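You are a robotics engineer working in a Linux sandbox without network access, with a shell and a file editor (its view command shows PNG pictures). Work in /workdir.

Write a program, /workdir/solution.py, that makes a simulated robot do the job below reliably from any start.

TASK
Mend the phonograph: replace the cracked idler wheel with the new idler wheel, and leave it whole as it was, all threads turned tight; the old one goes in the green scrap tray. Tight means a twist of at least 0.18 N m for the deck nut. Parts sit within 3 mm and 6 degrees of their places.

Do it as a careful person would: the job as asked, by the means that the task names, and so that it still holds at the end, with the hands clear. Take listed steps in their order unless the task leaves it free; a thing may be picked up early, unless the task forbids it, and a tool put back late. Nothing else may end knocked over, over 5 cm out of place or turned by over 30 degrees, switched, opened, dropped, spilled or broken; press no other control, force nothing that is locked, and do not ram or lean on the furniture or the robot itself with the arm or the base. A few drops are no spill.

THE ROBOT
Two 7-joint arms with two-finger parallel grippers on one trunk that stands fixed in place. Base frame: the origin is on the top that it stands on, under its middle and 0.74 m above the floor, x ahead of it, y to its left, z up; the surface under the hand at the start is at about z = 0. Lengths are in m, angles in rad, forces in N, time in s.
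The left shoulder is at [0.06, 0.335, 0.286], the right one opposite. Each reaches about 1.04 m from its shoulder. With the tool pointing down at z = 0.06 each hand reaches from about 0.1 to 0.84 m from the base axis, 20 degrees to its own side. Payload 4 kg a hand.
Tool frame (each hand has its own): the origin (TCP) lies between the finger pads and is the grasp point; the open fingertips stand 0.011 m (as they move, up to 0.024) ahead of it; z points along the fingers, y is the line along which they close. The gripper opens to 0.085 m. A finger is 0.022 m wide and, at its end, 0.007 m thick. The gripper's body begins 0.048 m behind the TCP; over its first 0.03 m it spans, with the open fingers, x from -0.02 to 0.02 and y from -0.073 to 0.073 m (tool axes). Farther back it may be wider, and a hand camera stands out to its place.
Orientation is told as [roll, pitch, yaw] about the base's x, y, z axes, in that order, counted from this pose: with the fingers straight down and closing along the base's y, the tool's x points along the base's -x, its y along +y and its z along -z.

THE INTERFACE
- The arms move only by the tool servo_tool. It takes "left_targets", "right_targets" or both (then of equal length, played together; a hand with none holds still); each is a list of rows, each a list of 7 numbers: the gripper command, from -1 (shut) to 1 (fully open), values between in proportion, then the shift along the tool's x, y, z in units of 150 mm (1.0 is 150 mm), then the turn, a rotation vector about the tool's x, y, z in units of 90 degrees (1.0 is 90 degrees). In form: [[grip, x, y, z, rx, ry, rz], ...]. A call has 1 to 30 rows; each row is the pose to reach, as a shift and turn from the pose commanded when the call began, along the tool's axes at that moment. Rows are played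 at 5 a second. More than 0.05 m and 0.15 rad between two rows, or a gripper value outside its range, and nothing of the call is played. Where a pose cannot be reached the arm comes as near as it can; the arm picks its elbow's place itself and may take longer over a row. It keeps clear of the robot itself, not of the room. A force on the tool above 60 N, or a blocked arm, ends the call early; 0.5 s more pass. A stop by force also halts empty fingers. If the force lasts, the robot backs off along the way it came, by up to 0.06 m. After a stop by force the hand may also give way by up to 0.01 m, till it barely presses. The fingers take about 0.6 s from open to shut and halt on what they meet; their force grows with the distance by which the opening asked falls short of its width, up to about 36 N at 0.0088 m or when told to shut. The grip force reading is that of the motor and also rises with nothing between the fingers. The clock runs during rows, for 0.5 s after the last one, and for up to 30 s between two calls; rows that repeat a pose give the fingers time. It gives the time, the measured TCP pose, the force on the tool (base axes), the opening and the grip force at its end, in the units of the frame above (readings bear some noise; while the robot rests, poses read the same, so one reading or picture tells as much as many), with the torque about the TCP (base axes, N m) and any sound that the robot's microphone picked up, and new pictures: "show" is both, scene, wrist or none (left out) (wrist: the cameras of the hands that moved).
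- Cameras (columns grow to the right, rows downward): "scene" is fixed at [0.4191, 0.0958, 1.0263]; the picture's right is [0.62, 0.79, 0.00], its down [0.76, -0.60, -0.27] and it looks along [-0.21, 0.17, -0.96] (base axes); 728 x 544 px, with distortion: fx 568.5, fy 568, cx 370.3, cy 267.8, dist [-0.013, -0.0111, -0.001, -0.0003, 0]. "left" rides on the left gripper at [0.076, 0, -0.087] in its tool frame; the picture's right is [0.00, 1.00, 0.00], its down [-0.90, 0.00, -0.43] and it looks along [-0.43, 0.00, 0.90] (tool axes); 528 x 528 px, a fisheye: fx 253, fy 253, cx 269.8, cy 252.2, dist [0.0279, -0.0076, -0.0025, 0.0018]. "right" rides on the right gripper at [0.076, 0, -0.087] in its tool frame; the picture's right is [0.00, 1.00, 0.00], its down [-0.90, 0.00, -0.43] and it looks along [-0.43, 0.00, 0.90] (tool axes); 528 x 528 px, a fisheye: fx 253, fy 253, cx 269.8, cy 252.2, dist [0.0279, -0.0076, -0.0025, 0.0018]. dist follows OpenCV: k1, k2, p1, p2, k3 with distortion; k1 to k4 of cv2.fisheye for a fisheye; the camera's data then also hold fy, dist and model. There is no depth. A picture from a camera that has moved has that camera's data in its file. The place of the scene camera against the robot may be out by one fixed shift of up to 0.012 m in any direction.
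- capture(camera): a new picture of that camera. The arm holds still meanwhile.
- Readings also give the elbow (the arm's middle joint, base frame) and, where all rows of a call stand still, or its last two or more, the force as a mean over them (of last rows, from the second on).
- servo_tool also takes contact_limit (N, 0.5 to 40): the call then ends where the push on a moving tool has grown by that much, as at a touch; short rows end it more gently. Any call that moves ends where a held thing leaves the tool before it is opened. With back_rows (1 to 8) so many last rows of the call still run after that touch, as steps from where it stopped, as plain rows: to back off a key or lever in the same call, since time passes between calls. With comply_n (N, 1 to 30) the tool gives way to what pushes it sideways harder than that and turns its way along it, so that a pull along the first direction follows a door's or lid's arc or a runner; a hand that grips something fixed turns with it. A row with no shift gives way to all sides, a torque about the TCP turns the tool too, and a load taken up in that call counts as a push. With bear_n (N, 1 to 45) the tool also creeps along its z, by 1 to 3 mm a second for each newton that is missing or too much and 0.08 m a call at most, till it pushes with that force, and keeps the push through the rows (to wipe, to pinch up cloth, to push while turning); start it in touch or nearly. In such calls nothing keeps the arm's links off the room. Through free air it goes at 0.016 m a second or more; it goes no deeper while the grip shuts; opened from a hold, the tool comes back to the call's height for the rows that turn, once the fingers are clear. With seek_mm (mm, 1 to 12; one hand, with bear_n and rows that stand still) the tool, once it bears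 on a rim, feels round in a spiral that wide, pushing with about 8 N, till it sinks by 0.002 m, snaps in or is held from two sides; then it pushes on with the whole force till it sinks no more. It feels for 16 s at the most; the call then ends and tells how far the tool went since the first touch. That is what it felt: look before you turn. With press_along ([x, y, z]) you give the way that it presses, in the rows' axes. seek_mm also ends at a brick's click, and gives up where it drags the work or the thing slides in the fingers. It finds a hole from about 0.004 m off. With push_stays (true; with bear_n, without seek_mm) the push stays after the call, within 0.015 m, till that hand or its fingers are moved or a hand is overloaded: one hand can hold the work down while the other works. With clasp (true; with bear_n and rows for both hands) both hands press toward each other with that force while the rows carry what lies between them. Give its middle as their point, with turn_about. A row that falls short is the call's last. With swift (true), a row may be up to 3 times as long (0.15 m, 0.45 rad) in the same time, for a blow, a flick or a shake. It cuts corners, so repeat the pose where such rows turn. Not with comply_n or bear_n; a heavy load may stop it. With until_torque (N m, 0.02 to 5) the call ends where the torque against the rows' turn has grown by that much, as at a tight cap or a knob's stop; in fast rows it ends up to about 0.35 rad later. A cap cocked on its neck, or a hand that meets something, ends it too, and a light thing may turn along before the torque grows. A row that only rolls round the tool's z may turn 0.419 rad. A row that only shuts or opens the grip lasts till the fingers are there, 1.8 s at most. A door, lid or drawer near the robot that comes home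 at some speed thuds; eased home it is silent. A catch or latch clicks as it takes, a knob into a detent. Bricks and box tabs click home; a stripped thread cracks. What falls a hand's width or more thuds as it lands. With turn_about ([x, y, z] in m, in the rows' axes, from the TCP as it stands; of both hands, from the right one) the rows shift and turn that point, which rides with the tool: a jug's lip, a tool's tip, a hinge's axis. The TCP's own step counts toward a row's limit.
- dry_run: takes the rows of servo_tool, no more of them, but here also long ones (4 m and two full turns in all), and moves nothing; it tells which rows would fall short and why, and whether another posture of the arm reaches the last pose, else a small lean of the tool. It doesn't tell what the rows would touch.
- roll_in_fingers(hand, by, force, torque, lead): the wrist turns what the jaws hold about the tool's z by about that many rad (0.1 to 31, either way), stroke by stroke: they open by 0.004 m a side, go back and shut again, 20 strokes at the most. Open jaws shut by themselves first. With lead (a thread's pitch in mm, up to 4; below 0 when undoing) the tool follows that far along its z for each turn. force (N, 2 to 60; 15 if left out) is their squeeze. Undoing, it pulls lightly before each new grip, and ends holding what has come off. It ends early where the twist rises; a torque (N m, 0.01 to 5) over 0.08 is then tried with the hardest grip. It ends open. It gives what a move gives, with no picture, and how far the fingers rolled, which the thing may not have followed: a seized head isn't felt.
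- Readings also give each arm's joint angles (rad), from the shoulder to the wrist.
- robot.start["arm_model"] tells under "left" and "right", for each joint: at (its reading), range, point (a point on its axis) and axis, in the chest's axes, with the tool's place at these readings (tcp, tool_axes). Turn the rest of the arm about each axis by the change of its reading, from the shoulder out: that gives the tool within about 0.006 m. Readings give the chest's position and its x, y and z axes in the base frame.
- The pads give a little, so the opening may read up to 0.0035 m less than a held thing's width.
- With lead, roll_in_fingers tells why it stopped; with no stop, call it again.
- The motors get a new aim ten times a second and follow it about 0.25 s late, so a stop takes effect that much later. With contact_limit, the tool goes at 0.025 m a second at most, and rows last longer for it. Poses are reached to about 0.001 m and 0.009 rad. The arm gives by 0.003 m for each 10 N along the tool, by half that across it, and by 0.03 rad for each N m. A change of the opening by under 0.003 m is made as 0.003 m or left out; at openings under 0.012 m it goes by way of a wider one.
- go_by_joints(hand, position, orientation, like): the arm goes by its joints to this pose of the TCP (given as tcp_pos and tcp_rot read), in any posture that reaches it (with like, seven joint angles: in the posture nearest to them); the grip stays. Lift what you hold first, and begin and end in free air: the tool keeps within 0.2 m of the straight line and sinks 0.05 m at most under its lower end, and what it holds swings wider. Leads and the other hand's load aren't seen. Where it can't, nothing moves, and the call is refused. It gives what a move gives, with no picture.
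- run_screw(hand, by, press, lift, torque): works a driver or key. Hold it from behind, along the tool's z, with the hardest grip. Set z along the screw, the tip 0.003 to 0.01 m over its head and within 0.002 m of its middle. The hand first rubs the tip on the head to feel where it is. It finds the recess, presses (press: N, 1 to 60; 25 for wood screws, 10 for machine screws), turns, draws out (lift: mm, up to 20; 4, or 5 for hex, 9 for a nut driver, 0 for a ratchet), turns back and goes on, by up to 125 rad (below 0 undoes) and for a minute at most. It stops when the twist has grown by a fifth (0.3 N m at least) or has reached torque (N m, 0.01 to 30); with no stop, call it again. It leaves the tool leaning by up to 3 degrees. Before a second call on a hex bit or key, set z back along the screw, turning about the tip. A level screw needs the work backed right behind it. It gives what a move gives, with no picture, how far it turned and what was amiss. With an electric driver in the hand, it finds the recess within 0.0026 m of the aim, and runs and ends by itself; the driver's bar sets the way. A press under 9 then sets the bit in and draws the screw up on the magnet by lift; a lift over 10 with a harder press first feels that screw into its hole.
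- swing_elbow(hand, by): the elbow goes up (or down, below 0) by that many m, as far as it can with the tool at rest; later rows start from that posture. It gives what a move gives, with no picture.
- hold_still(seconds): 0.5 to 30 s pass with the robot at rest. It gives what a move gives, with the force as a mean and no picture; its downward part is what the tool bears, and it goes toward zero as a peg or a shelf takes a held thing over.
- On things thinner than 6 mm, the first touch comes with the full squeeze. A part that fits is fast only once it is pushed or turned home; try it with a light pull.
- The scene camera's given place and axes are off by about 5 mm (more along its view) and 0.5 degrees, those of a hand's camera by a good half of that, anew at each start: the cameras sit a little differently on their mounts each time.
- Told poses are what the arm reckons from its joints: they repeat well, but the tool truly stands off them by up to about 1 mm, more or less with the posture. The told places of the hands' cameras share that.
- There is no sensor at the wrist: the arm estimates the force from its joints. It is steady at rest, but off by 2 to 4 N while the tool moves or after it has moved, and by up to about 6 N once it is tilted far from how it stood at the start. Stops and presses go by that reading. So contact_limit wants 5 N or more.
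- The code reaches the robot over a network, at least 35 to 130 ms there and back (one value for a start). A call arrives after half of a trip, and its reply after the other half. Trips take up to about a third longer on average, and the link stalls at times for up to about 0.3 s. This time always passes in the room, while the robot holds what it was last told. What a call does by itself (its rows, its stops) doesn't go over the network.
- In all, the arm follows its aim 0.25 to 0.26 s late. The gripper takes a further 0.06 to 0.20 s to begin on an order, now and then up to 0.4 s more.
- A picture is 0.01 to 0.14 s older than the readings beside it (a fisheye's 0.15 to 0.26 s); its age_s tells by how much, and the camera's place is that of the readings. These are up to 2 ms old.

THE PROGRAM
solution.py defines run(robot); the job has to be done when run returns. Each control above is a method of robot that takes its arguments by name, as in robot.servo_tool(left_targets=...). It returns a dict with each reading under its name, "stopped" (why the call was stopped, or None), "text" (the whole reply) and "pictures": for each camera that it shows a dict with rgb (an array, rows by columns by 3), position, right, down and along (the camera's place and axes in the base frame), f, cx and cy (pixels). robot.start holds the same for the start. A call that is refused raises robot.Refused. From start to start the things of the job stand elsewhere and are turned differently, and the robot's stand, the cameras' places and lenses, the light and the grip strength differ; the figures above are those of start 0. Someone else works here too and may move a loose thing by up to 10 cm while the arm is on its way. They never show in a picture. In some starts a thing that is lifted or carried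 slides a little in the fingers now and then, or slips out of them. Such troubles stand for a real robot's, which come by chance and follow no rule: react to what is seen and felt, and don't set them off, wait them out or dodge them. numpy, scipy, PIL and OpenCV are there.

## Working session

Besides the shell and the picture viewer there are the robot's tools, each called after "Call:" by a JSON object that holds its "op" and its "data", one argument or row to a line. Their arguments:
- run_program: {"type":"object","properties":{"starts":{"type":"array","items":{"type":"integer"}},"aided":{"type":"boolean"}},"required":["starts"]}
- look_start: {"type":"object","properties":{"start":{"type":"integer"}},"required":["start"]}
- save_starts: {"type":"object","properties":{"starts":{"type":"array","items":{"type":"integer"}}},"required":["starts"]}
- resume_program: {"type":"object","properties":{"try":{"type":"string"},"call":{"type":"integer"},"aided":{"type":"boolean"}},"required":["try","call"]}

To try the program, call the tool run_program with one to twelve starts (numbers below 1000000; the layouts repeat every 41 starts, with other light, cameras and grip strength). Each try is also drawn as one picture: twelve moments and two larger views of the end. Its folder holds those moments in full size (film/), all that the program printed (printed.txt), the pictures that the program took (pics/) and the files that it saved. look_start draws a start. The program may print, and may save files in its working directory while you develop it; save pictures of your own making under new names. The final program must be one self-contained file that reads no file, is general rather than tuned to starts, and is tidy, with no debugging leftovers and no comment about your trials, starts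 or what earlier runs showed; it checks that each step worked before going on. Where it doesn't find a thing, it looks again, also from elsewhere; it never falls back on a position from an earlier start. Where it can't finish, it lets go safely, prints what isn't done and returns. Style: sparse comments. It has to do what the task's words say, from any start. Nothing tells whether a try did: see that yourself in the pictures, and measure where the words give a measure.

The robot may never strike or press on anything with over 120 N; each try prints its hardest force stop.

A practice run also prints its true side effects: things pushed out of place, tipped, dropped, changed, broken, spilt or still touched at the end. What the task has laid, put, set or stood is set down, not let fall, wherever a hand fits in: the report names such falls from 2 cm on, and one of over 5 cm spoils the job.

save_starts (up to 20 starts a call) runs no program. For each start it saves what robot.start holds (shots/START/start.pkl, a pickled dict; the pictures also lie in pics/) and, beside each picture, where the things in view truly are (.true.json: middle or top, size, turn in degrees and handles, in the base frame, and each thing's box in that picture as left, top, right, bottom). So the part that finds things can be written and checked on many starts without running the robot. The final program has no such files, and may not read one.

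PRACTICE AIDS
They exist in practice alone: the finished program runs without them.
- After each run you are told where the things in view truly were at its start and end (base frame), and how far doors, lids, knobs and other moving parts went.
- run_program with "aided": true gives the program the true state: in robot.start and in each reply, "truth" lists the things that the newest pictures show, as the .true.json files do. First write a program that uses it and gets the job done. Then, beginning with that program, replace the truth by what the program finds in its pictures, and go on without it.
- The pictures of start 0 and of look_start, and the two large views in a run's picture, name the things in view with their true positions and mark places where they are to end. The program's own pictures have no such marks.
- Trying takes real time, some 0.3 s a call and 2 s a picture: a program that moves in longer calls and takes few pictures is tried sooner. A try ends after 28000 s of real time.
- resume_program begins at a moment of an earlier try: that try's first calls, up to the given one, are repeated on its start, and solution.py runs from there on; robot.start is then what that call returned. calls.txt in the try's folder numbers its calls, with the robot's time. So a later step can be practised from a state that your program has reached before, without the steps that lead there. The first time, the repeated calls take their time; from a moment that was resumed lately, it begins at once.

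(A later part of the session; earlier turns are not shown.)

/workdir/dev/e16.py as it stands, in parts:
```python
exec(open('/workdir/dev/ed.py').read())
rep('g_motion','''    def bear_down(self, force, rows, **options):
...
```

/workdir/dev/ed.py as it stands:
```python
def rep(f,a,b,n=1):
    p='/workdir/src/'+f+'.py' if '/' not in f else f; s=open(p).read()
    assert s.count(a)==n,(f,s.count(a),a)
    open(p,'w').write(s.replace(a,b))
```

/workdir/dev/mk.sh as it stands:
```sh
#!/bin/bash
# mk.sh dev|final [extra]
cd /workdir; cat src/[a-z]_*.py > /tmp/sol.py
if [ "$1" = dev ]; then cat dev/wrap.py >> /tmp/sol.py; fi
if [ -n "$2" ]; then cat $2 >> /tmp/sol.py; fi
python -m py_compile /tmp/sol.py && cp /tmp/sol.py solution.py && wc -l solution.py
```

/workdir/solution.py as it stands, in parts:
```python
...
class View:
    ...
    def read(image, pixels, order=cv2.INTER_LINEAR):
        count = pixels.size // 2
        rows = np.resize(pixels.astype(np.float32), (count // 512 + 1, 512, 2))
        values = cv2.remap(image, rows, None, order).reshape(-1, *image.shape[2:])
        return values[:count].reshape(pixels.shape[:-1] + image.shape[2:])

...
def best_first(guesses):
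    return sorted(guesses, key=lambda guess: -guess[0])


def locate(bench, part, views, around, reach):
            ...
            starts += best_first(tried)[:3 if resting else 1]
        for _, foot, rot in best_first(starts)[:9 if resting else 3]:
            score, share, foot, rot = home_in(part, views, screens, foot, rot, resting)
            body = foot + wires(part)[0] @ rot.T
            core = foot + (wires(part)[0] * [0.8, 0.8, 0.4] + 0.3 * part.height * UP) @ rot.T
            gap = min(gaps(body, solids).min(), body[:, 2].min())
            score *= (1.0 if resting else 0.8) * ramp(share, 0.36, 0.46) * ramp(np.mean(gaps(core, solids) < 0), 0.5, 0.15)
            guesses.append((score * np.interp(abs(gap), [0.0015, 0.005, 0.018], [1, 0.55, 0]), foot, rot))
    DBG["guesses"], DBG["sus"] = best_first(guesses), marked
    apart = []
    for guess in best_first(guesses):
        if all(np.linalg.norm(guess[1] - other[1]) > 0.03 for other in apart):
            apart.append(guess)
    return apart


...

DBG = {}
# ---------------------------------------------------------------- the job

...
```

```bash
cd /workdir; cat src/c_vision.py
```

```text
# ---------------------------------------------------------------- pictures

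COMPASS = hoop(1.0, 0.0, 16)[:, :2]


def ridges(image):
    """For eight directions, one below the other: how clearly each pixel lies on an edge across that direction."""
    du, dv = (cv2.Sobel(image, cv2.CV_32F, *way, scale=0.125) for way in ((1, 0), (0, 1)))
    steepest = cv2.dilate(np.sqrt(np.sum(du**2 + dv**2, -1)), np.ones((3, 3))) + 1e-6
    slopes = [np.linalg.norm(c * du + s * dv, axis=-1) for c, s in COMPASS[:8].astype(np.float32)]
    return np.vstack([ramp(slope, 0.008, 0.035) * ramp(slope / steepest, 0.6, 0.95) for slope in slopes])


class View:
    """A picture with its camera. The mount is a shift and a turn that correct the camera's told place."""

    def __init__(self, picture, mount=None):
        self.lens = picture
        self.rgb = picture["rgb"].astype(np.float32)
        axes = np.stack([picture[key] for key in ("right", "down", "along")], 1)
        self.told = np.asarray(picture["position"], float), Rotation.from_matrix(axes).as_matrix()
        self.mount = np.zeros(6) if mount is None else mount
        self.fisheye = picture.get("model") == "fisheye"
        self.free = np.zeros(self.rgb.shape[:2], np.uint8)
        self.free[4:-4, 4:-4] = 1
        if self.fisheye:
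            v, u = np.indices(self.free.shape)
            self.free[np.hypot(u - picture["cx"], v - picture["cy"]) > 1.04 * picture["f"]] = 0
        self.tones, self.lines = None, {}

    def camera(self, mount=None):
        mount = self.mount if mount is None else mount
        position, axes = self.told
        return position + axes @ mount[:3], axes @ Rotation.from_rotvec(mount[3:]).as_matrix()

    def project(self, points, mount=None):
        position, axes = self.camera(mount)
        x, y, z = np.moveaxis((points - position) @ axes, -1, 0)
        lens = self.lens
        k = lens.get("dist", np.zeros(5))
        if self.fisheye:
            r = np.hypot(x, y) + 1e-12
            t = np.minimum(np.arctan2(r, z), 1.6)
            gain = t * np.polyval([*k[3::-1], 1], t * t) / r
            u, v = x * gain, y * gain
        else:
            a, b = (np.clip(w / np.maximum(z, 1e-6), -1, 1) for w in (x, y))
            r2 = a * a + b * b
            gain = np.polyval([k[4], k[1], k[0], 1], r2)
            u = a * gain + 2 * k[2] * a * b + k[3] * (r2 + 2 * a * a)
            v = b * gain + k[2] * (r2 + 2 * b * b) + 2 * k[3] * a * b
        return np.stack([lens["f"] * u + lens["cx"], lens.get("fy", lens["f"]) * v + lens["cy"]], -1)

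    def hide(self, points, margin=4):
        hull = cv2.convexHull(np.round(self.project(points)).astype(np.int32))
        cv2.fillConvexPoly(self.free, hull, 0)
        cv2.polylines(self.free, [hull], True, 0, 2 * margin)

    def hide_hand(self, pos, rot, opening):
        tip, inner = fingertip(opening), opening / 2
        pad = lattice([-0.011, 0.011], [inner, inner + 0.008], [tip, tip - 0.038])
        link = np.vstack([lattice([-0.014, 0.014], [inner, inner + 0.017], [tip - 0.031]),
                          lattice([-0.02, 0.02], [inner + 0.008, inner + 0.032], [tip - 0.046]),
                          lattice([-0.02, 0.02], [0.0, 0.07], [-0.07])])
        for shape in (pad, link):
            for side in (1, -1):
                self.hide(pos + shape * [1, side, 1] @ rot.T)
        self.free[int(self.project(pos + rot @ [-0.02, 0, -0.045])[1]):] = 0

    def hide_arm(self, hand, joints):
        position, axes = self.camera()
        ball = np.vstack([hoop(0.055, 0.0, 8), hoop(0.039, 0.039, 6), hoop(0.039, -0.039, 6)])
        for centre in arm_spine(hand, joints):
            ahead = (centre - position) @ axes
            if np.linalg.norm(ahead) > 0.17 and ahead[2] > (0.25 if self.fisheye else 0.7) * np.linalg.norm(ahead):
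                self.hide(centre + ball, 1)

    @staticmethod
    def read(image, pixels, order=cv2.INTER_LINEAR):
        count = pixels.size // 2
        rows = np.resize(pixels.astype(np.float32), (count // 512 + 1, 512, 2))
        values = cv2.remap(image, rows, None, order).reshape(-1, *image.shape[2:])
        return values[:count].reshape(pixels.shape[:-1] + image.shape[2:])

    def sees(self, pixels):
        return self.read(self.free, pixels, cv2.INTER_NEAREST) > 0

    def tone(self, name):
        """How much each pixel is of this colour, from 0 to 1. The table's wood sets the white and the light."""
        if self.tones is None:
            red, light, blue = np.moveaxis(np.log(cv2.GaussianBlur(self.rgb, (0, 0), 0.6) + 4), -1, 0)
            warmth, tint = red - blue, 2 * light - red - blue
            table = self.project(lattice(np.linspace(0, 0.65, 66), np.linspace(-0.6, 0.6, 121), [0.0]))
            w, t, g = (self.read(m, table)[self.sees(table)] for m in (warmth, tint, light))
            woody = (w > 0.2) & (w < 0.8) & (abs(t - 0.03) < 0.13)
            if woody.sum() > 30:
                woody &= w > np.percentile(w[woody], 80) - 0.12
                usual = [np.median(m[woody]) for m in (w, t, g)]
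            else:
                usual = [0.45, 0.03, 4.9]
            warmth, tint, light = warmth - usual[0], tint - usual[1], light - usual[2]
            untinted = ramp(abs(tint), 0.25, 0.12)
            plain = ramp(warmth, -0.12, -0.24) * untinted
            self.tones = {
                "wood": ramp(warmth, -0.22, -0.12) * ramp(warmth, 0.45, 0.3) * ramp(abs(tint), 0.16, 0.09),
                "table": ramp(warmth, -0.15, -0.07) * ramp(warmth, 0.4, 0.25) * ramp(abs(tint), 0.16, 0.09),
                "plain": plain,
                "pale": plain * ramp(light, -0.05, 0.25),
                "dark": ramp(light, -0.1, -0.5) * ramp(warmth, 0.0, -0.15),
                "red": ramp(tint, -0.2, -0.4) * ramp(warmth, -0.1, 0.1),
                "green": ramp(tint, 0.3, 0.6) * ramp(warmth, -0.05, -0.25),
                "yellow": ramp(tint, 0.1, 0.25) * ramp(warmth, -0.2, 0.0),
                "blue": ramp(warmth, -0.75, -1.0),
            }
        if name.startswith("not "):
            return 1 - self.tones[name[4:]]
        return self.tones[name]

    def edge_at(self, pixels, normals, slack):
        """How clearly an edge with this normal shows within slack of each pixel, from 0 to 1; NaN where it is hidden."""
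        if not self.lines:
            smooth = np.log(cv2.GaussianBlur(self.rgb, (0, 0), 0.9) + 30)
            self.lines[1] = np.maximum(ridges(smooth), ridges(smooth - smooth.mean(-1, keepdims=True)))
        if slack not in self.lines:
            self.lines[slack] = cv2.blur(cv2.dilate(self.lines[1], np.ones((slack, slack))), (slack, slack))
        way = np.round(np.arctan2(normals[..., 1], normals[..., 0]) * 8 / np.pi) % 8
        stacked = pixels + np.multiply.outer(way, [0, len(self.rgb)])
        return np.where(self.sees(pixels), self.read(self.lines[slack], stacked), np.nan)


def top_view(views, tone, points, unseen):
    """The mean tone at these points, over the views that show them."""
    total, count = 0.05 * unseen, 0.05
    for view in views:
        pixels = view.project(points)
        seen = view.sees(pixels)
        total, count = total + seen * view.read(view.tone(tone), pixels), count + seen
    return (total / count).astype(np.float32)


def floor_grid(centre, cells, step):
    axis = np.arange(-cells, cells + 1) * step
    return (lattice(axis, axis, [0.0]) + [*centre[:2], 0]).reshape(len(axis), len(axis), 3)


def sweep(views, pattern, centre, reach, step, yaws=(0.0,), allowed=None):
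    """The pose on the table at which the pattern's points best show their tones, and its score from 0 to 1."""
    inner = int(reach / step)
    rim = int(max(np.hypot(*points[:, :2].T).max() for _, points in pattern) / step) + 2
    grid = floor_grid(centre, inner + rim, step)
    maps = {(tone, z): top_view(views, tone, grid + z * UP, 0.4) for tone, points in pattern for z in set(points[:, 2])}
    size = 2 * inner + 1
    places = grid[rim:-rim, rim:-rim]
    best = None, 0.0
    for yaw in yaws:
        score = 1.0 if allowed is None else allowed(places, yaw)
        for tone, points in pattern:
            cells = np.round(points @ turn(2, yaw).T / step).astype(int) + rim
            score = score * sum(maps[tone, z][i:i + size, j:j + size] for (i, j, _), z in zip(cells, points[:, 2])) / len(points)
        peak = np.unravel_index(np.argmax(score), score.shape)
        value = score[peak] ** (1 / len(pattern))
        if value > best[1]:
            plateau = (score > 0.97 * score[peak]) & (np.linalg.norm(places - places[peak], axis=-1) < 6 * step)
            best = np.array([*places[plateau].mean(0), yaw]), value
    return best


# An edge is a row of: x, y, outward normal (2), its height where that side faces the camera and
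# where it faces away (NaN: not to be seen), and the colour step from outside to inside (3).
ANY_STEP = np.zeros(3)
LIGHTER = np.array([0.3, 0.65, 0.7])
DARKER = -np.full(3, 0.58)
GREYER = np.array([-0.85, -0.2, 0.45])
YELLOWER = np.array([0.4, 0.4, -0.8])
REDDER = np.array([0.5, -0.8, -0.3])


def circle(radius, near, far, step, centre=(0.0, 0.0)):
    normals = hoop(1.0, 0.0, int(np.clip(radius * 2500, 16, 90)))[:, :2]
    return np.hstack([centre + radius * normals, normals, np.tile([near, far, *step], (len(normals), 1))])


def rectangle(x_range, y_range, near, far, step):
    rows = []
    for axis, (own, other) in enumerate([(x_range, y_range), (y_range, x_range)]):
        for level, sign in zip(own, (-1, 1)):
            for along in np.linspace(other[0] + 0.006, other[1] - 0.006, 36):
                rows.append([*np.roll([level, along], axis), *np.roll([sign, 0], axis), near, far, *step])
    return np.array(rows)


def facing(view, edges, pose, mount=None):
    """The edge points that this view shows: local place, normal in the picture and colour step."""
    eye = (view.camera(mount)[0] - pose[:3]) @ turn(2, pose[3])
    near = np.sum(edges[:, 2:4] * (eye[:2] - edges[:, :2]), 1) > 0
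    points = np.c_[edges[:, :2], np.where(near, edges[:, 4], edges[:, 5])]
    keep = ~np.isnan(points[:, 2])
    points, edges = points[keep], edges[keep]
    pixels = view.project(carry(pose, points), mount)
    along = view.project(carry(pose, points + 1e-4 * np.c_[-edges[:, 3], edges[:, 2], 0 * points[:, 2]]), mount) - pixels
    normals = along[:, ::-1] * [-1, 1] / np.linalg.norm(along, axis=1, keepdims=True)
    keep = view.sees(pixels)
    return points[keep], normals[keep], edges[keep, 6:]


def contrast(slopes, steps):
    return np.where(steps.any(-1), -np.sum(slopes * steps, -1), 0.8 * np.linalg.norm(slopes, axis=-1))


def snap(view, edges, pose, reach, step, turns=(0.0,)):
    """The pose nearby at which the edges meet the most contrast."""
    points, normals, steps = facing(view, edges, pose)
    if len(points) < 8:
        return pose
    smooth = cv2.GaussianBlur(view.rgb, (0, 0), 1.0)
    slopes = [cv2.Sobel(smooth, cv2.CV_32F, *way, scale=0.125) * view.free[..., None] for way in ((1, 0), (0, 1))]
    shifts = floor_grid((0, 0), int(reach / step), step).reshape(-1, 3)
    scores = []
    for angle in turns:
        pixels = view.project(carry(pose + [0, 0, 0, angle], points) + shifts[:, None])
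        slope = sum(view.read(slopes[i], pixels) * normals[:, i, None] for i in (0, 1))
        scores.append(np.tanh(contrast(slope, steps) / 12).mean(1))
    i, j = np.unravel_index(np.argmax(scores), (len(turns), len(shifts)))
    return pose + [*shifts[j], turns[i]]


def match(view, edges, pose, mount, span):
    """For each edge point: where the picture shows it, searched along its normal, and how clearly."""
    points, normals, steps = facing(view, edges, pose, mount)
    if len(points) == 0:
        return points, normals, np.zeros((0, 2)), np.zeros(0)
    pixels = view.project(carry(pose, points), mount)
    offsets = np.arange(-span - 2, span + 2.01, 0.25)
    profile = view.read(view.rgb, pixels[:, None] + offsets[:, None] * normals[:, None])
    slope = contrast(4 * ndimage.gaussian_filter1d(profile, 2.5, axis=1, order=1, mode="nearest"), steps[:, None])
    peak = 8 + np.argmax((slope * np.exp(-0.5 * (offsets / span) ** 2))[:, 8:-8], 1)
    window = np.clip(slope - 0.4 * slope[np.arange(len(peak)), peak, None], 0, None)
    window *= abs(np.arange(len(offsets)) - peak[:, None]) <= 7
    shift = window @ offsets / (window.sum(1) + 1e-9)
    found = pixels + shift[:, None] * normals
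    return points, normals, found, ramp(slope[np.arange(len(peak)), peak], 2, 10) * view.sees(found)


def refine(views, edges, pose, pose_spread, mount_spread=None, spans=(3, 2, 1.5)):
    """Fits the pose, and the camera's mount if asked. Also gives the share of edge points that agree."""
    spread = np.r_[pose_spread, np.zeros(6) if mount_spread is None else mount_spread]
    loose = spread > 0
    prior = np.r_[pose, views[0].mount]
    state = prior.copy()

    def unpack(values):
        full = prior.copy()
        full[loose] += values * spread[loose]
        return full

    def misses(full):
        return np.concatenate([np.sum((view.project(carry(full[:4], points), full[4:]) - found) * normals, 1)
                               for view, (points, normals, found, _) in zip(views, matches)])

    for span in spans:
        matches = [match(view, edges, state[:4], state[4:], span) for view in views]
        clarity = np.concatenate([m[3] for m in matches])
        if clarity.sum() < 6:
            return pose, views[0].mount, 0.0
        fit = least_squares(lambda v: np.r_[misses(unpack(v)) * clarity, 0.7 * v], (state - prior)[loose] / spread[loose],
                            loss="soft_l1" if span > 2 else "cauchy", f_scale=0.5, max_nfev=20)
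        state = unpack(fit.x)
    return state[:4], state[4:], float(np.mean((abs(misses(state)) < 1.0) & (clarity > 0.2)))
```

```bash
cd /workdir; python - <<'E'
exec(open('/workdir/dev/ed.py').read())
rep('h_lost','    DBG["guesses"], DBG["sus"] = best_first(guesses), marked\n','')
rep('h_lost','DBG = {}\n','')
E
sed -i 's/\.bins\b/.fixtures/g' src/*.py dev/*.py /tmp/t*.py; dev/mk.sh final; python dev/unused.py; awk 'length>130{print FILENAME":"FNR": "length}' src/*.py; grep -n "#" solution.py | grep -v "^[0-9]*:# ---" 
```

```text
2076 solution.py
unused global run
undefined set()
longest 135 14
wood 9; table 9; plain 11; pale 7; dark 2; red 3; green 3; yellow 9; blue 2; cap 2; ring 2; platter 7; nut 2; deck 2; keeper 2; wheel 3; src/d_things.py:130: 133
src/e_bench.py:134: 135
src/e_bench.py:138: 133
src/e_bench.py:139: 131
src/f_plan.py:93: 133
src/f_plan.py:107: 134
src/f_plan.py:219: 134
src/g_motion.py:20: 135
src/g_motion.py:111: 133
src/h_lost.py:9: 131
src/h_lost.py:178: 132
src/i_job.py:83: 132
src/i_job.py:122: 132
src/i_job.py:554: 133
288:# An edge is a row of: x, y, outward normal (2), its height where that side faces the camera and
289:# where it faces away (NaN: not to be seen), and the colour step from outside to inside (3).
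392:# The case's frame lies on the table under the spindle, with x toward the tonearm.
430:    drums: list             # radius, from height, to height
431:    marks: list             # circles on its faces: radius, height, 1 if they face up and -1 if down
432:    landmark: tuple         # radius and height of something round that gives it away
434:    rests: tuple = (0.0,)   # the tilts at which it can lie on a level top
435:    topple: float = 0.0     # let go at up to this tilt, it falls upright
442:    seat: tuple             # its foot in the case's frame
444:    slab: float             # height of its widest piece
446:    width: float            # across the place where it is gripped
447:    hold: float             # the fingertips above its foot
448:    entry: float            # height above the seat at which it meets its pin
449:    edges: np.ndarray       # those that show where it lies loose
454:    sides: int = 24         # flats of the place where it is gripped
455:    slack: float = 0.014    # by which the fingers open wider than that
458:    lie: tuple = None       # its foot and axes, if it is not upright
459:    lost: np.ndarray = None  # its last known pose, if it has to be sought
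549:# A solid is a box (middle, axes, half sides) whose plan is rounded outward by a radius.
786:    turn: float             # the tool's yaw less the part's
787:    target: np.ndarray      # the part's pose when it has been moved
789:    brace: tuple = None     # the other hand's pose, if it has to hold the case down
790:    pinch: tuple = None     # for a fallen part: a copy of it with this grip's measures, the tool's pose, its foot and its outline
832:        cost += 8 * ramp(bearing(hand, pose)[1], 0.5, 0.68)  # an outstretched arm pulls weakly
1359:    shape, solids = part.shape, bench.solids(without=[part], leeway=None)  # nothing can lie on the leaflet's page
1451:        cost = cost + endings.min(1, initial=np.inf) + 11 * (axis is UP)  # a grip on its bulk only brings it into the open
1506:    # -- getting about
1543:    # -- looking
1703:    # -- handling
```

```bash
cd /workdir; (echo "DROPS, SEED, CHANCE = 3, 5, {'*':0.3,'spindle cap':0.3,'platter':0.1,'deck plate':0.1,'adaptor ring':0.2}"; cat dev/x_drop.py) > /tmp/x.py; dev/mk.sh dev /tmp/x.py
```

```text
2182 solution.py
```

Call:
{"op": "run_program", "data": {
  "starts": [130,131,132,133,134,135,136,137,138,139],
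  "aided": true
}}

```text
start 130: the program ran to its end; ended at 1428 s after 667 calls; force stops 0; side effects: none; picture: runs/031_start130/film.png
truly, at the start (base frame, m): phonograph case middle [0.294, -0.096, 0.053], turned 32.0 degrees; new idler wheel middle [0.062, -0.146, 0.009], turned 67.0 degrees; deck plate middle [0.27, -0.105, 0.064], turned 32.0 degrees; turntable platter middle [0.27, -0.105, 0.079], turned 32.0 degrees; singles adaptor ring middle [0.27, -0.105, 0.086], turned 32.0 degrees; deck nut middle [0.155, -0.085, 0.067], turned 32.0 degrees; deck nut middle [0.384, -0.125, 0.067], turned 32.0 degrees; spindle cap middle [0.27, -0.105, 0.104], turned 32.0 degrees; green scrap tray top [0.578, -0.05, 0.004], turned -158.0 degrees; leaflet middle [0.411, 0.216, 0.133], turned -3.0 degrees; scrap tray middle [0.578, -0.05, 0.011], turned 22.0 degrees
truly, at the end (base frame, m): phonograph case middle [0.293, -0.096, 0.053], turned 31.0 degrees; deck plate middle [0.27, -0.104, 0.064], turned 32.0 degrees; turntable platter middle [0.269, -0.104, 0.079], turned 32.0 degrees; singles adaptor ring middle [0.27, -0.105, 0.086], turned 65.0 degrees; deck nut middle [0.155, -0.084, 0.066], turned -176.0 degrees; deck nut middle [0.384, -0.125, 0.066], turned 178.0 degrees; spindle cap middle [0.27, -0.105, 0.104], turned 32.0 degrees; cracked idler wheel middle [0.58, -0.052, 0.013], turned 47.0 degrees; green scrap tray top [0.58, -0.05, 0.004], turned -159.0 degrees; leaflet middle [0.41, 0.213, 0.133], turned -4.0 degrees
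[193] Trying again: the old wheel is no longer in the hand.
   old wheel: 38 tilt 0 err [ 0. -0.] true z 0.025 tilt 0
DROP old wheel; [223] Trying again: the old wheel is no longer in the hand.
   old wheel: 5 tilt 35 err [ 5. -2.] true z -0.013 tilt 146
   old wheel: -0 NONE true z -0.013 tilt 146
   old wheel: 8 tilt 33 err [ 6. -2.] true z -0.013 tilt 146
   old wheel: 33 tilt 180 err [0. 0.] true z 0.0 tilt 180
   old wheel: 32 tilt 146 err [ 0. -0.] true z -0.013 tilt 146
   old wheel: 44 tilt 0 err [-0.  0.] true z 0.0 tilt 0
DROP new wheel; [403] Trying again: the new wheel is no longer in the hand.
   new wheel: 42 tilt 0 err [-0.  0.] true z 0.0 tilt 0
[619] Trying again: the adaptor ring is not where it was.
end 1427.8 s 667 calls, cpu 133

start 131: the program ran to its end; ended at 1448 s after 692 calls; force stops 0; side effects: none; picture: runs/031_start131/film.png
truly, at the start (base frame, m): phonograph case middle [0.495, 0.187, 0.053], turned 179.0 degrees; new idler wheel middle [0.635, 0.022, 0.009], turned -144.0 degrees; deck plate middle [0.52, 0.182, 0.064], turned 179.0 degrees; turntable platter middle [0.52, 0.182, 0.079], turned 179.0 degrees; singles adaptor ring middle [0.52, 0.182, 0.086], turned 179.0 degrees; deck nut middle [0.605, 0.103, 0.067], turned 179.0 degrees; deck nut middle [0.434, 0.26, 0.067], turned 179.0 degrees; spindle cap middle [0.52, 0.182, 0.104], turned 179.0 degrees; green scrap tray top [0.235, 0.271, 0.004], turned -10.0 degrees; leaflet middle [0.309, -0.173, 0.133], turned 179.0 degrees; scrap tray middle [0.235, 0.271, 0.011], turned 170.0 degrees
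truly, at the end (base frame, m): phonograph case middle [0.494, 0.186, 0.053], turned 180.0 degrees; deck plate middle [0.518, 0.18, 0.064], turned -180.0 degrees; turntable platter middle [0.519, 0.181, 0.079], turned -179.0 degrees; singles adaptor ring middle [0.52, 0.181, 0.086], turned -180.0 degrees; deck nut middle [0.606, 0.104, 0.066], turned -17.0 degrees; deck nut middle [0.432, 0.258, 0.066], turned -31.0 degrees; spindle cap middle [0.519, 0.181, 0.104], turned -142.0 degrees; cracked idler wheel middle [0.235, 0.274, 0.013], turned -145.0 degrees; green scrap tray top [0.235, 0.271, 0.004], turned -10.0 degrees
[216] Trying again: the keeper cap is not where it was.
DROP keeper cap; [238] Trying again: the keeper cap is no longer in the hand.
   keeper cap: 19 tilt 0 err [0. 1.] true z 0.0 tilt 0
DROP platter; [438] Trying again: the platter is no longer in the hand.
   platter: 24 tilt 12 err [1. 1.] true z 0.034 tilt 12
   platter: 36 tilt 0 err [1. 1.] true z 0.0 tilt 0
DROP spindle cap; [537] Trying again: the spindle cap is no longer in the hand.
   spindle cap: 10 tilt 97 err [-0.  3.] true z -0.005 tilt 84
   spindle cap: 19 tilt 180 err [1. 1.] true z 0.0 tilt 180
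   spindle cap: 9 tilt 90 err [1. 1.] true z -0.005 tilt 84
   spindle cap: 19 tilt 0 err [0. 1.] true z 0.0 tilt 0
end 1447.7 s 692 calls, cpu 108

start 132: the program ran to its end; ended at 1289 s after 660 calls; force stops 0; side effects: none; picture: runs/031_start132/film.png
truly, at the start (base frame, m): phonograph case middle [0.303, 0.02, 0.053], turned 179.0 degrees; new idler wheel middle [0.35, 0.331, 0.009], turned -33.0 degrees; deck plate middle [0.327, 0.015, 0.064], turned 179.0 degrees; turntable platter middle [0.327, 0.015, 0.079], turned 179.0 degrees; singles adaptor ring middle [0.327, 0.015, 0.086], turned 179.0 degrees; deck nut middle [0.413, -0.064, 0.067], turned 179.0 degrees; deck nut middle [0.242, 0.094, 0.067], turned 179.0 degrees; spindle cap middle [0.327, 0.015, 0.104], turned 179.0 degrees; green scrap tray top [0.089, 0.152, 0.004], turned -10.0 degrees; leaflet middle [0.432, -0.237, 0.133], turned 170.0 degrees
truly, at the end (base frame, m): phonograph case middle [0.303, 0.02, 0.053], turned 179.0 degrees; new idler wheel middle [0.275, 0.015, 0.034], turned -32.0 degrees; deck plate middle [0.327, 0.014, 0.064], turned 179.0 degrees; turntable platter middle [0.328, 0.014, 0.079], turned 179.0 degrees; singles adaptor ring middle [0.327, 0.014, 0.086], turned 179.0 degrees; idler keeper cap middle [0.275, 0.016, 0.049], turned -179.0 degrees; deck nut middle [0.413, -0.065, 0.067], turned -13.0 degrees; deck nut middle [0.242, 0.093, 0.067], turned -16.0 degrees; spindle cap middle [0.328, 0.014, 0.104], turned 179.0 degrees; cracked idler wheel middle [0.086, 0.153, 0.013], turned -147.0 degrees; green scrap tray top [0.089, 0.152, 0.004], turned -10.0 degrees; leaflet middle [0.432, -0.237, 0.133], turned 170.0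 degrees
DROP new wheel; [213] Trying again: the new wheel is no longer in the hand.
   new wheel: 32 tilt 0 err [ 0. -1.] true z 0.0 tilt 0
DROP keeper cap; [265] Trying again: the keeper cap is no longer in the hand.
   keeper cap: 4 tilt 0 err [-0.  0.] true z 0.022 tilt 0
   keeper cap: 0 NONE true z 0.022 tilt 0
   keeper cap: 0 NONE true z 0.022 tilt 0
   keeper cap: 0 NONE true z 0.022 tilt 0
   keeper cap: 0 NONE true z 0.022 tilt 0
   keeper cap: 11 tilt 0 err [-0.  0.] true z 0.022 tilt 0
   keeper cap: 0 NONE true z 0.022 tilt 0
end 1289.3 s 660 calls, cpu 87

start 133: the program ran to its end; ended at 1560 s after 750 calls; force stops 0; side effects: none; picture: runs/031_start133/film.png
truly, at the start (base frame, m): phonograph case middle [0.276, 0.026, 0.053], turned -27.0 degrees; new idler wheel middle [0.129, -0.25, 0.009], turned -35.0 degrees; deck plate middle [0.256, 0.042, 0.064], turned -27.0 degrees; turntable platter middle [0.256, 0.042, 0.079], turned -27.0 degrees; singles adaptor ring middle [0.256, 0.042, 0.086], turned -27.0 degrees; deck nut middle [0.213, 0.15, 0.067], turned -27.0 degrees; deck nut middle [0.298, -0.066, 0.067], turned -27.0 degrees; spindle cap middle [0.256, 0.042, 0.104], turned -27.0 degrees; green scrap tray top [0.539, 0.051, 0.004], turned -171.0 degrees; leaflet middle [0.352, 0.373, 0.133], turned 4.0 degrees; scrap tray middle [0.539, 0.051, 0.011], turned 9.0 degrees
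truly, at the end (base frame, m): phonograph case middle [0.276, 0.025, 0.053], turned -27.0 degrees; new idler wheel middle [0.303, 0.017, 0.034], turned -60.0 degrees; deck plate middle [0.256, 0.041, 0.064], turned -27.0 degrees; turntable platter middle [0.256, 0.041, 0.079], turned -73.0 degrees; singles adaptor ring middle [0.256, 0.041, 0.086], turned -28.0 degrees; idler keeper cap middle [0.303, 0.017, 0.049], turned -111.0 degrees; deck nut middle [0.213, 0.149, 0.066], turned 106.0 degrees; deck nut middle [0.298, -0.067, 0.066], turned 134.0 degrees; spindle cap middle [0.256, 0.041, 0.104], turned -26.0 degrees; cracked idler wheel middle [0.54, 0.05, 0.013], turned -7.0 degrees; green scrap tray top [0.54, 0.05, 0.004], turned -171.0 degrees
DROP platter; [68] Trying again: the platter is no longer in the hand.
   platter: 22 tilt 34 err [ 0. -0.] true z -0.019 tilt 34
   platter: 28 tilt 0 err [ 0. -0.] true z 0.0 tilt 0
[128] Trying again: the platter is not where it was.
DROP keeper cap; [246] Trying again: the keeper cap is no longer in the hand.
   keeper cap: -0 NONE true z None tilt None
   keeper cap: 1 NONE true z -0.003 tilt 86
   keeper cap: -0 NONE true z None tilt None
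   keeper cap: 0 NONE true z -0.003 tilt 86
   keeper cap: 1 NONE true z -0.003 tilt 86
   keeper cap: 6 tilt 90 err [ 0. -0.] true z -0.003 tilt 86
   keeper cap: 19 tilt 0 err [-0.  0.] true z 0.0 tilt 0
DROP new wheel; [435] Trying again: the new wheel is no longer in the hand.
   new wheel: 26 tilt 146 err [0. 0.] true z -0.013 tilt 146
   new wheel: 42 tilt 0 err [1. 1.] true z 0.0 tilt 0
end 1560.2 s 750 calls, cpu 134

start 134: the program ran to its end; ended at 1054 s after 541 calls; force stops 0; side effects: none; picture: runs/031_start134/film.png
truly, at the start (base frame, m): phonograph case middle [0.253, -0.112, 0.053], turned 23.0 degrees; new idler wheel middle [0.19, 0.102, 0.009], turned -69.0 degrees; deck plate middle [0.228, -0.117, 0.064], turned 23.0 degrees; turntable platter middle [0.228, -0.117, 0.079], turned 23.0 degrees; singles adaptor ring middle [0.228, -0.117, 0.086], turned 23.0 degrees; deck nut middle [0.118, -0.08, 0.067], turned 23.0 degrees; deck nut middle [0.338, -0.154, 0.067], turned 23.0 degrees; spindle cap middle [0.228, -0.117, 0.104], turned 23.0 degrees; green scrap tray top [0.541, -0.027, 0.004], turned 163.0 degrees; scrap tray middle [0.541, -0.027, 0.011], turned -17.0 degrees; leaflet middle [0.377, 0.303, 0.133], turned 6.0 degrees
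truly, at the end (base frame, m): phonograph case middle [0.253, -0.112, 0.053], turned 23.0 degrees; deck plate middle [0.228, -0.118, 0.064], turned 23.0 degrees; turntable platter middle [0.228, -0.117, 0.079], turned 23.0 degrees; singles adaptor ring middle [0.228, -0.117, 0.086], turned 23.0 degrees; deck nut middle [0.118, -0.081, 0.066], turned -123.0 degrees; deck nut middle [0.338, -0.154, 0.066], turned 149.0 degrees; spindle cap middle [0.228, -0.118, 0.104], turned 25.0 degrees; cracked idler wheel middle [0.543, -0.029, 0.013], turned 16.0 degrees; green scrap tray top [0.541, -0.027, 0.004], turned 163.0 degrees; leaflet middle [0.377, 0.303, 0.133], turned 6.0 degrees
DROP spindle cap; [45] Trying again: the spindle cap is no longer in the hand.
   on pin
DROP platter; [92] Trying again: the platter is no longer in the hand.
   on pin
DROP keeper cap; [269] Trying again: the keeper cap is no longer in the hand.
   keeper cap: 14 tilt 0 err [-1. -0.] true z 0.0 tilt 0
end 1054.3 s 541 calls, cpu 49

start 135: the program ran to its end; ended at 2099 s after 983 calls; force stops 0; side effects: none; picture: runs/031_start135/film.png
truly, at the start (base frame, m): phonograph case middle [0.237, -0.159, 0.053], turned -97.0 degrees; new idler wheel middle [0.305, 0.038, 0.009], turned -163.0 degrees; deck plate middle [0.245, -0.135, 0.064], turned -97.0 degrees; turntable platter middle [0.245, -0.135, 0.079], turned -97.0 degrees; singles adaptor ring middle [0.245, -0.135, 0.086], turned -97.0 degrees; deck nut middle [0.331, -0.058, 0.067], turned -97.0 degrees; deck nut middle [0.158, -0.212, 0.067], turned -97.0 degrees; spindle cap middle [0.245, -0.135, 0.104], turned -97.0 degrees; green scrap tray top [0.285, -0.47, 0.004], turned 75.0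 degrees; parts bin middle [0.58, -0.7, 0.063], turned -90.0 degrees; scrap tray middle [0.285, -0.47, 0.011], turned -105.0 degrees; leaflet middle [0.585, -0.227, 0.133], turned -93.0 degrees
truly, at the end (base frame, m): phonograph case middle [0.236, -0.159, 0.053], turned -97.0 degrees; deck plate middle [0.245, -0.136, 0.064], turned -97.0 degrees; turntable platter middle [0.244, -0.135, 0.079], turned -97.0 degrees; singles adaptor ring middle [0.244, -0.135, 0.086], turned -97.0 degrees; deck nut middle [0.331, -0.058, 0.067], turned 19.0 degrees; deck nut middle [0.158, -0.212, 0.066], turned 35.0 degrees; spindle cap middle [0.244, -0.135, 0.104], turned -128.0 degrees; cracked idler wheel middle [0.287, -0.467, 0.013], turned -94.0 degrees; green scrap tray top [0.285, -0.47, 0.004], turned 75.0 degrees; leaflet middle [0.585, -0.227, 0.133], turned -93.0 degrees
DROP spindle cap; [49] Trying again: the spindle cap is no longer in the hand.
   spindle cap: 15 tilt 180 err [-0.  0.] true z 0.0 tilt 180
   spindle cap: 8 tilt 98 err [-1. -2.] true z -0.005 tilt 84
   spindle cap: 0 NONE true z -0.005 tilt 84
   spindle cap: 20 tilt 180 err [1. 0.] true z 0.0 tilt 180
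   spindle cap: 9 tilt 97 err [-1. -2.] true z -0.005 tilt 84
   spindle cap: 0 NONE true z -0.005 tilt 84
   spindle cap: 19 tilt 180 err [0. 0.] true z 0.0 tilt 180
   spindle cap: 6 tilt 90 err [-2. -3.] true z -0.005 tilt 84
   spindle cap: -0 NONE true z -0.005 tilt 84
   spindle cap: 21 tilt 180 err [ 0. -0.] true z 0.0 tilt 180
   spindle cap: 7 tilt 90 err [-0. -0.] true z -0.005 tilt 84
   spindle cap: 0 NONE true z -0.005 tilt 84
   spindle cap: 17 tilt 0 err [0. 1.] true z 0.0 tilt 0
DROP keeper cap; [665] Trying again: the keeper cap is no longer in the hand.
   keeper cap: 10 tilt 0 err [ 0. -1.] true z 0.022 tilt 0
DROP front nut; [746] Trying again: the front nut is no longer in the hand.
   front nut: 20 tilt 0 err [ 0. -0.] true z 0.0 tilt 0
end 2099.1 s 983 calls, cpu 195

start 136: the program ran to its end; ended at 1457 s after 696 calls; force stops 0; side effects: none; picture: runs/031_start136/film.png
truly, at the start (base frame, m): phonograph case middle [0.464, 0.048, 0.053], turned 155.0 degrees; new idler wheel middle [0.705, -0.024, 0.009], turned 27.0 degrees; deck plate middle [0.485, 0.033, 0.064], turned 155.0 degrees; turntable platter middle [0.485, 0.033, 0.079], turned 155.0 degrees; singles adaptor ring middle [0.485, 0.033, 0.086], turned 155.0 degrees; deck nut middle [0.531, -0.074, 0.067], turned 155.0 degrees; deck nut middle [0.439, 0.139, 0.067], turned 155.0 degrees; spindle cap middle [0.485, 0.033, 0.104], turned 155.0 degrees; green scrap tray top [0.163, 0.078, 0.004], turned -20.0 degrees; leaflet middle [0.365, -0.364, 0.133], turned 173.0 degrees
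truly, at the end (base frame, m): phonograph case middle [0.464, 0.046, 0.053], turned 154.0 degrees; deck plate middle [0.483, 0.03, 0.064], turned 154.0 degrees; turntable platter middle [0.484, 0.031, 0.079], turned 132.0 degrees; singles adaptor ring middle [0.484, 0.03, 0.086], turned 155.0 degrees; deck nut middle [0.529, -0.076, 0.066], turned -71.0 degrees; deck nut middle [0.439, 0.138, 0.066], turned -49.0 degrees; spindle cap middle [0.484, 0.031, 0.104], turned 155.0 degrees; cracked idler wheel middle [0.163, 0.077, 0.013], turned 119.0 degrees; green scrap tray top [0.163, 0.078, 0.004], turned -20.0 degrees
DROP platter; [80] Trying again: the platter is no longer in the hand.
   platter: 15 tilt 13 err [ 0. -0.] true z 0.053 tilt 13
   platter: 27 tilt 0 err [ 0. -0.] true z 0.0 tilt 0
DROP keeper cap; [298] Trying again: the keeper cap is no longer in the hand.
   keeper cap: 10 tilt 0 err [-0.  1.] true z 0.055 tilt 0
DROP platter; [511] Trying again: the platter is no longer in the hand.
   platter: 19 tilt 38 err [-1. -1.] true z -0.002 tilt 38
   platter: 31 tilt 0 err [-1.  0.] true z 0.0 tilt 0
[578] Trying again: the platter is no longer in the hand.
   platter: 31 tilt 0 err [-1. -0.] true z 0.0 tilt 0
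end 1456.9 s 696 calls, cpu 95

start 137: the program ran to its end; ended at 1407 s after 695 calls; force stops 0; side effects: none; picture: runs/031_start137/film.png
truly, at the start (base frame, m): phonograph case middle [0.431, 0.158, 0.053], turned 153.0 degrees; new idler wheel middle [0.68, 0.041, 0.009], turned -121.0 degrees; deck plate middle [0.451, 0.142, 0.064], turned 153.0 degrees; turntable platter middle [0.451, 0.142, 0.079], turned 153.0 degrees; singles adaptor ring middle [0.451, 0.142, 0.086], turned 153.0 degrees; deck nut middle [0.494, 0.034, 0.067], turned 153.0 degrees; deck nut middle [0.408, 0.25, 0.067], turned 153.0 degrees; spindle cap middle [0.451, 0.142, 0.104], turned 153.0 degrees; green scrap tray top [0.179, -0.065, 0.004], turned 25.0 degrees; scrap tray middle [0.179, -0.065, 0.011], turned -155.0 degrees; leaflet middle [0.418, -0.332, 0.133], turned 166.0 degrees
truly, at the end (base frame, m): phonograph case middle [0.431, 0.158, 0.053], turned 153.0 degrees; deck plate middle [0.452, 0.141, 0.064], turned 153.0 degrees; turntable platter middle [0.451, 0.142, 0.079], turned 154.0 degrees; singles adaptor ring middle [0.451, 0.143, 0.086], turned 153.0 degrees; deck nut middle [0.494, 0.034, 0.067], turned -54.0 degrees; deck nut middle [0.408, 0.25, 0.066], turned 31.0 degrees; spindle cap middle [0.451, 0.142, 0.104], turned 154.0 degrees; cracked idler wheel middle [0.181, -0.066, 0.013], turned 98.0 degrees; green scrap tray top [0.179, -0.065, 0.004], turned 25.0 degrees; leaflet middle [0.418, -0.332, 0.133], turned 166.0 degrees
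DROP platter; [76] Trying again: the platter is no longer in the hand.
   platter: 28 tilt 0 err [ 1. -1.] true z 0.0 tilt 0
[100] Trying again: the platter is not where it was.
DROP front nut; [190] Trying again: the front nut is no longer in the hand.
   front nut: 13 tilt 44 err [-0.  0.] true z -0.007 tilt 44
   front nut: 0 NONE true z 0.0 tilt 0
   front nut: 22 tilt 0 err [-0. -0.] true z 0.0 tilt 0
DROP keeper cap; [352] Trying again: the keeper cap is no longer in the hand.
   keeper cap: 12 tilt 180 err [ 2. -0.] true z 0.022 tilt 180
   keeper cap: 16 tilt 180 err [ 1. -0.] true z 0.0 tilt 180
   keeper cap: 16 tilt 0 err [ 1. -0.] true z 0.0 tilt 0
end 1407.3 s 695 calls, cpu 105

start 138: the program ran to its end; ended at 2695 s after 1238 calls; force stops 0; side effects: none; picture: runs/031_start138/film.png
truly, at the start (base frame, m): phonograph case middle [0.351, 0.073, 0.053], turned -178.0 degrees; new idler wheel middle [0.615, 0.064, 0.009], turned -166.0 degrees; deck plate middle [0.376, 0.069, 0.064], turned -178.0 degrees; turntable platter middle [0.376, 0.069, 0.079], turned -178.0 degrees; singles adaptor ring middle [0.376, 0.069, 0.086], turned -178.0 degrees; deck nut middle [0.465, -0.005, 0.067], turned -178.0 degrees; deck nut middle [0.287, 0.143, 0.067], turned -178.0 degrees; spindle cap middle [0.376, 0.069, 0.104], turned -178.0 degrees; green scrap tray top [0.128, 0.034, 0.004], turned 4.0 degrees; leaflet middle [0.4, -0.24, 0.133], turned 162.0 degrees
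truly, at the end (base frame, m): phonograph case middle [0.351, 0.074, 0.053], turned -178.0 degrees; deck plate middle [0.377, 0.068, 0.064], turned -178.0 degrees; turntable platter middle [0.376, 0.069, 0.079], turned -178.0 degrees; singles adaptor ring middle [0.376, 0.068, 0.086], turned -175.0 degrees; deck nut middle [0.466, -0.004, 0.066], turned -19.0 degrees; deck nut middle [0.286, 0.143, 0.067], turned -45.0 degrees; spindle cap middle [0.376, 0.069, 0.104], turned -178.0 degrees; cracked idler wheel middle [0.124, 0.028, 0.013], turned -158.0 degrees; green scrap tray top [0.127, 0.03, 0.004], turned 5.0 degrees
DROP keeper cap; [183] Trying again: the keeper cap is no longer in the hand.
   keeper cap: 0 NONE true z None tilt None
   keeper cap: 0 NONE true z None tilt None
   keeper cap: 4 tilt 90 err [ 1. -0.] true z 0.029 tilt 86
   keeper cap: 3 tilt 90 err [ 1. -0.] true z 0.029 tilt 86
   keeper cap: 0 NONE true z 0.029 tilt 86
   keeper cap: 0 NONE true z 0.029 tilt 86
   keeper cap: 1 NONE true z 0.029 tilt 86
   keeper cap: 1 NONE true z 0.029 tilt 86
   keeper cap: -0 NONE true z 0.029 tilt 86
   keeper cap: 0 NONE true z None tilt None
   keeper cap: 0 NONE true z 0.029 tilt 86
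   keeper cap: 0 NONE true z 0.029 tilt 86
   keeper cap: 1 NONE true z 0.029 tilt 86
   keeper cap: 1 NONE true z 0.029 tilt 86
[381] Trying again: the keeper cap is no longer in the hand.
   keeper cap: 6 tilt 90 err [2. 1.] true z -0.003 tilt 86
   keeper cap: 7 tilt 90 err [1. 1.] true z -0.003 tilt 86
   keeper cap: 18 tilt 180 err [1. 1.] true z 0.0 tilt 180
   keeper cap: 10 tilt 90 err [1. 2.] true z -0.003 tilt 86
   keeper cap: 17 tilt 0 err [0. 1.] true z 0.0 tilt 0
DROP old wheel; [556] Trying again: the old wheel is no longer in the hand.
   old wheel: 27 tilt 180 err [ 0. -1.] true z 0.004 tilt 180
   old wheel: 28 tilt 146 err [-0.  0.] true z -0.013 tilt 146
   old wheel: 35 tilt 0 err [-0. -0.] true z 0.0 tilt 0
[661] Trying again: the old wheel is no longer in the hand.
   old wheel: 21 tilt 146 err [-0. -1.] true z -0.013 tilt 146
   old wheel: 0 NONE true z -0.011 tilt 90
   old wheel: -0 NONE true z -0.011 tilt 90
   old wheel: 1 tilt 76 err [ 0. -0.] true z -0.011 tilt 90
   old wheel: -0 NONE true z -0.011 tilt 90
   old wheel: 0 NONE true z -0.011 tilt 90
   old wheel: 8 tilt 88 err [-0. -1.] true z -0.011 tilt 90
   old wheel: 37 tilt 0 err [ 0. -0.] true z 0.0 tilt 0
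DROP deck plate; [889] Trying again: the deck plate is no longer in the hand.
   deck plate: -0 NONE true z 0.0 tilt 19
   deck plate: 40 tilt 19 err [1. 1.] true z 0.0 tilt 19
   deck plate: 52 tilt 0 err [1. 1.] true z 0.0 tilt 0
[1110] Trying again: the platter is no longer in the hand.
   platter: 32 tilt 0 err [1. 1.] true z 0.0 tilt 0
[1163] Trying again: the fingers missed the adaptor ring.
   adaptor ring: 22 tilt 0 err [1. 1.] true z 0.0 tilt 0
end 2695.2 s 1238 calls, cpu 466

start 139: the program ran to its end; ended at 1390 s after 723 calls; force stops 0; side effects: none; picture: runs/031_start139/film.png
truly, at the start (base frame, m): phonograph case middle [0.348, -0.273, 0.053], turned -65.0 degrees; new idler wheel middle [0.323, -0.008, 0.009], turned 166.0 degrees; deck plate middle [0.342, -0.249, 0.064], turned -65.0 degrees; turntable platter middle [0.342, -0.249, 0.079], turned -65.0 degrees; singles adaptor ring middle [0.342, -0.249, 0.086], turned -65.0 degrees; deck nut middle [0.375, -0.137, 0.067], turned -65.0 degrees; deck nut middle [0.308, -0.36, 0.067], turned -65.0 degrees; spindle cap middle [0.342, -0.249, 0.104], turned -65.0 degrees; green scrap tray top [0.283, -0.54, 0.004], turned 62.0 degrees; leaflet middle [0.675, -0.404, 0.133], turned -93.0 degrees; scrap tray middle [0.283, -0.54, 0.011], turned -118.0 degrees
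truly, at the end (base frame, m): phonograph case middle [0.347, -0.274, 0.053], turned -66.0 degrees; new idler wheel middle [0.363, -0.297, 0.034], turned 85.0 degrees; deck plate middle [0.341, -0.25, 0.064], turned -65.0 degrees; turntable platter middle [0.341, -0.25, 0.079], turned -65.0 degrees; singles adaptor ring middle [0.342, -0.25, 0.086], turned -65.0 degrees; deck nut middle [0.376, -0.138, 0.067], turned 55.0 degrees; deck nut middle [0.307, -0.361, 0.067], turned 30.0 degrees; spindle cap middle [0.341, -0.25, 0.104], turned -107.0 degrees; cracked idler wheel middle [0.284, -0.54, 0.013], turned -109.0 degrees; green scrap tray top [0.283, -0.54, 0.004], turned 62.0 degrees
DROP spindle cap; [45] Trying again: the spindle cap is no longer in the hand.
   spindle cap: 10 tilt 180 err [-1.  0.] true z 0.055 tilt 0
   spindle cap: 9 tilt 90 err [ 2. -0.] true z -0.005 tilt 84
[109] Trying again: the spindle cap is no longer in the hand.
   spindle cap: 21 tilt 180 err [-1. -0.] true z 0.0 tilt 180
   spindle cap: 7 tilt 90 err [-2.  1.] true z -0.005 tilt 84
   spindle cap: 19 tilt 0 err [1. 1.] true z 0.0 tilt 0
DROP old wheel; [356] Trying again: the old wheel is no longer in the hand.
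   on pin
DROP front nut; [454] Trying again: the front nut is no longer in the hand.
   front nut: 21 tilt 0 err [-1. -0.] true z 0.059 tilt 0
end 1389.5 s 723 calls, cpu 103
```

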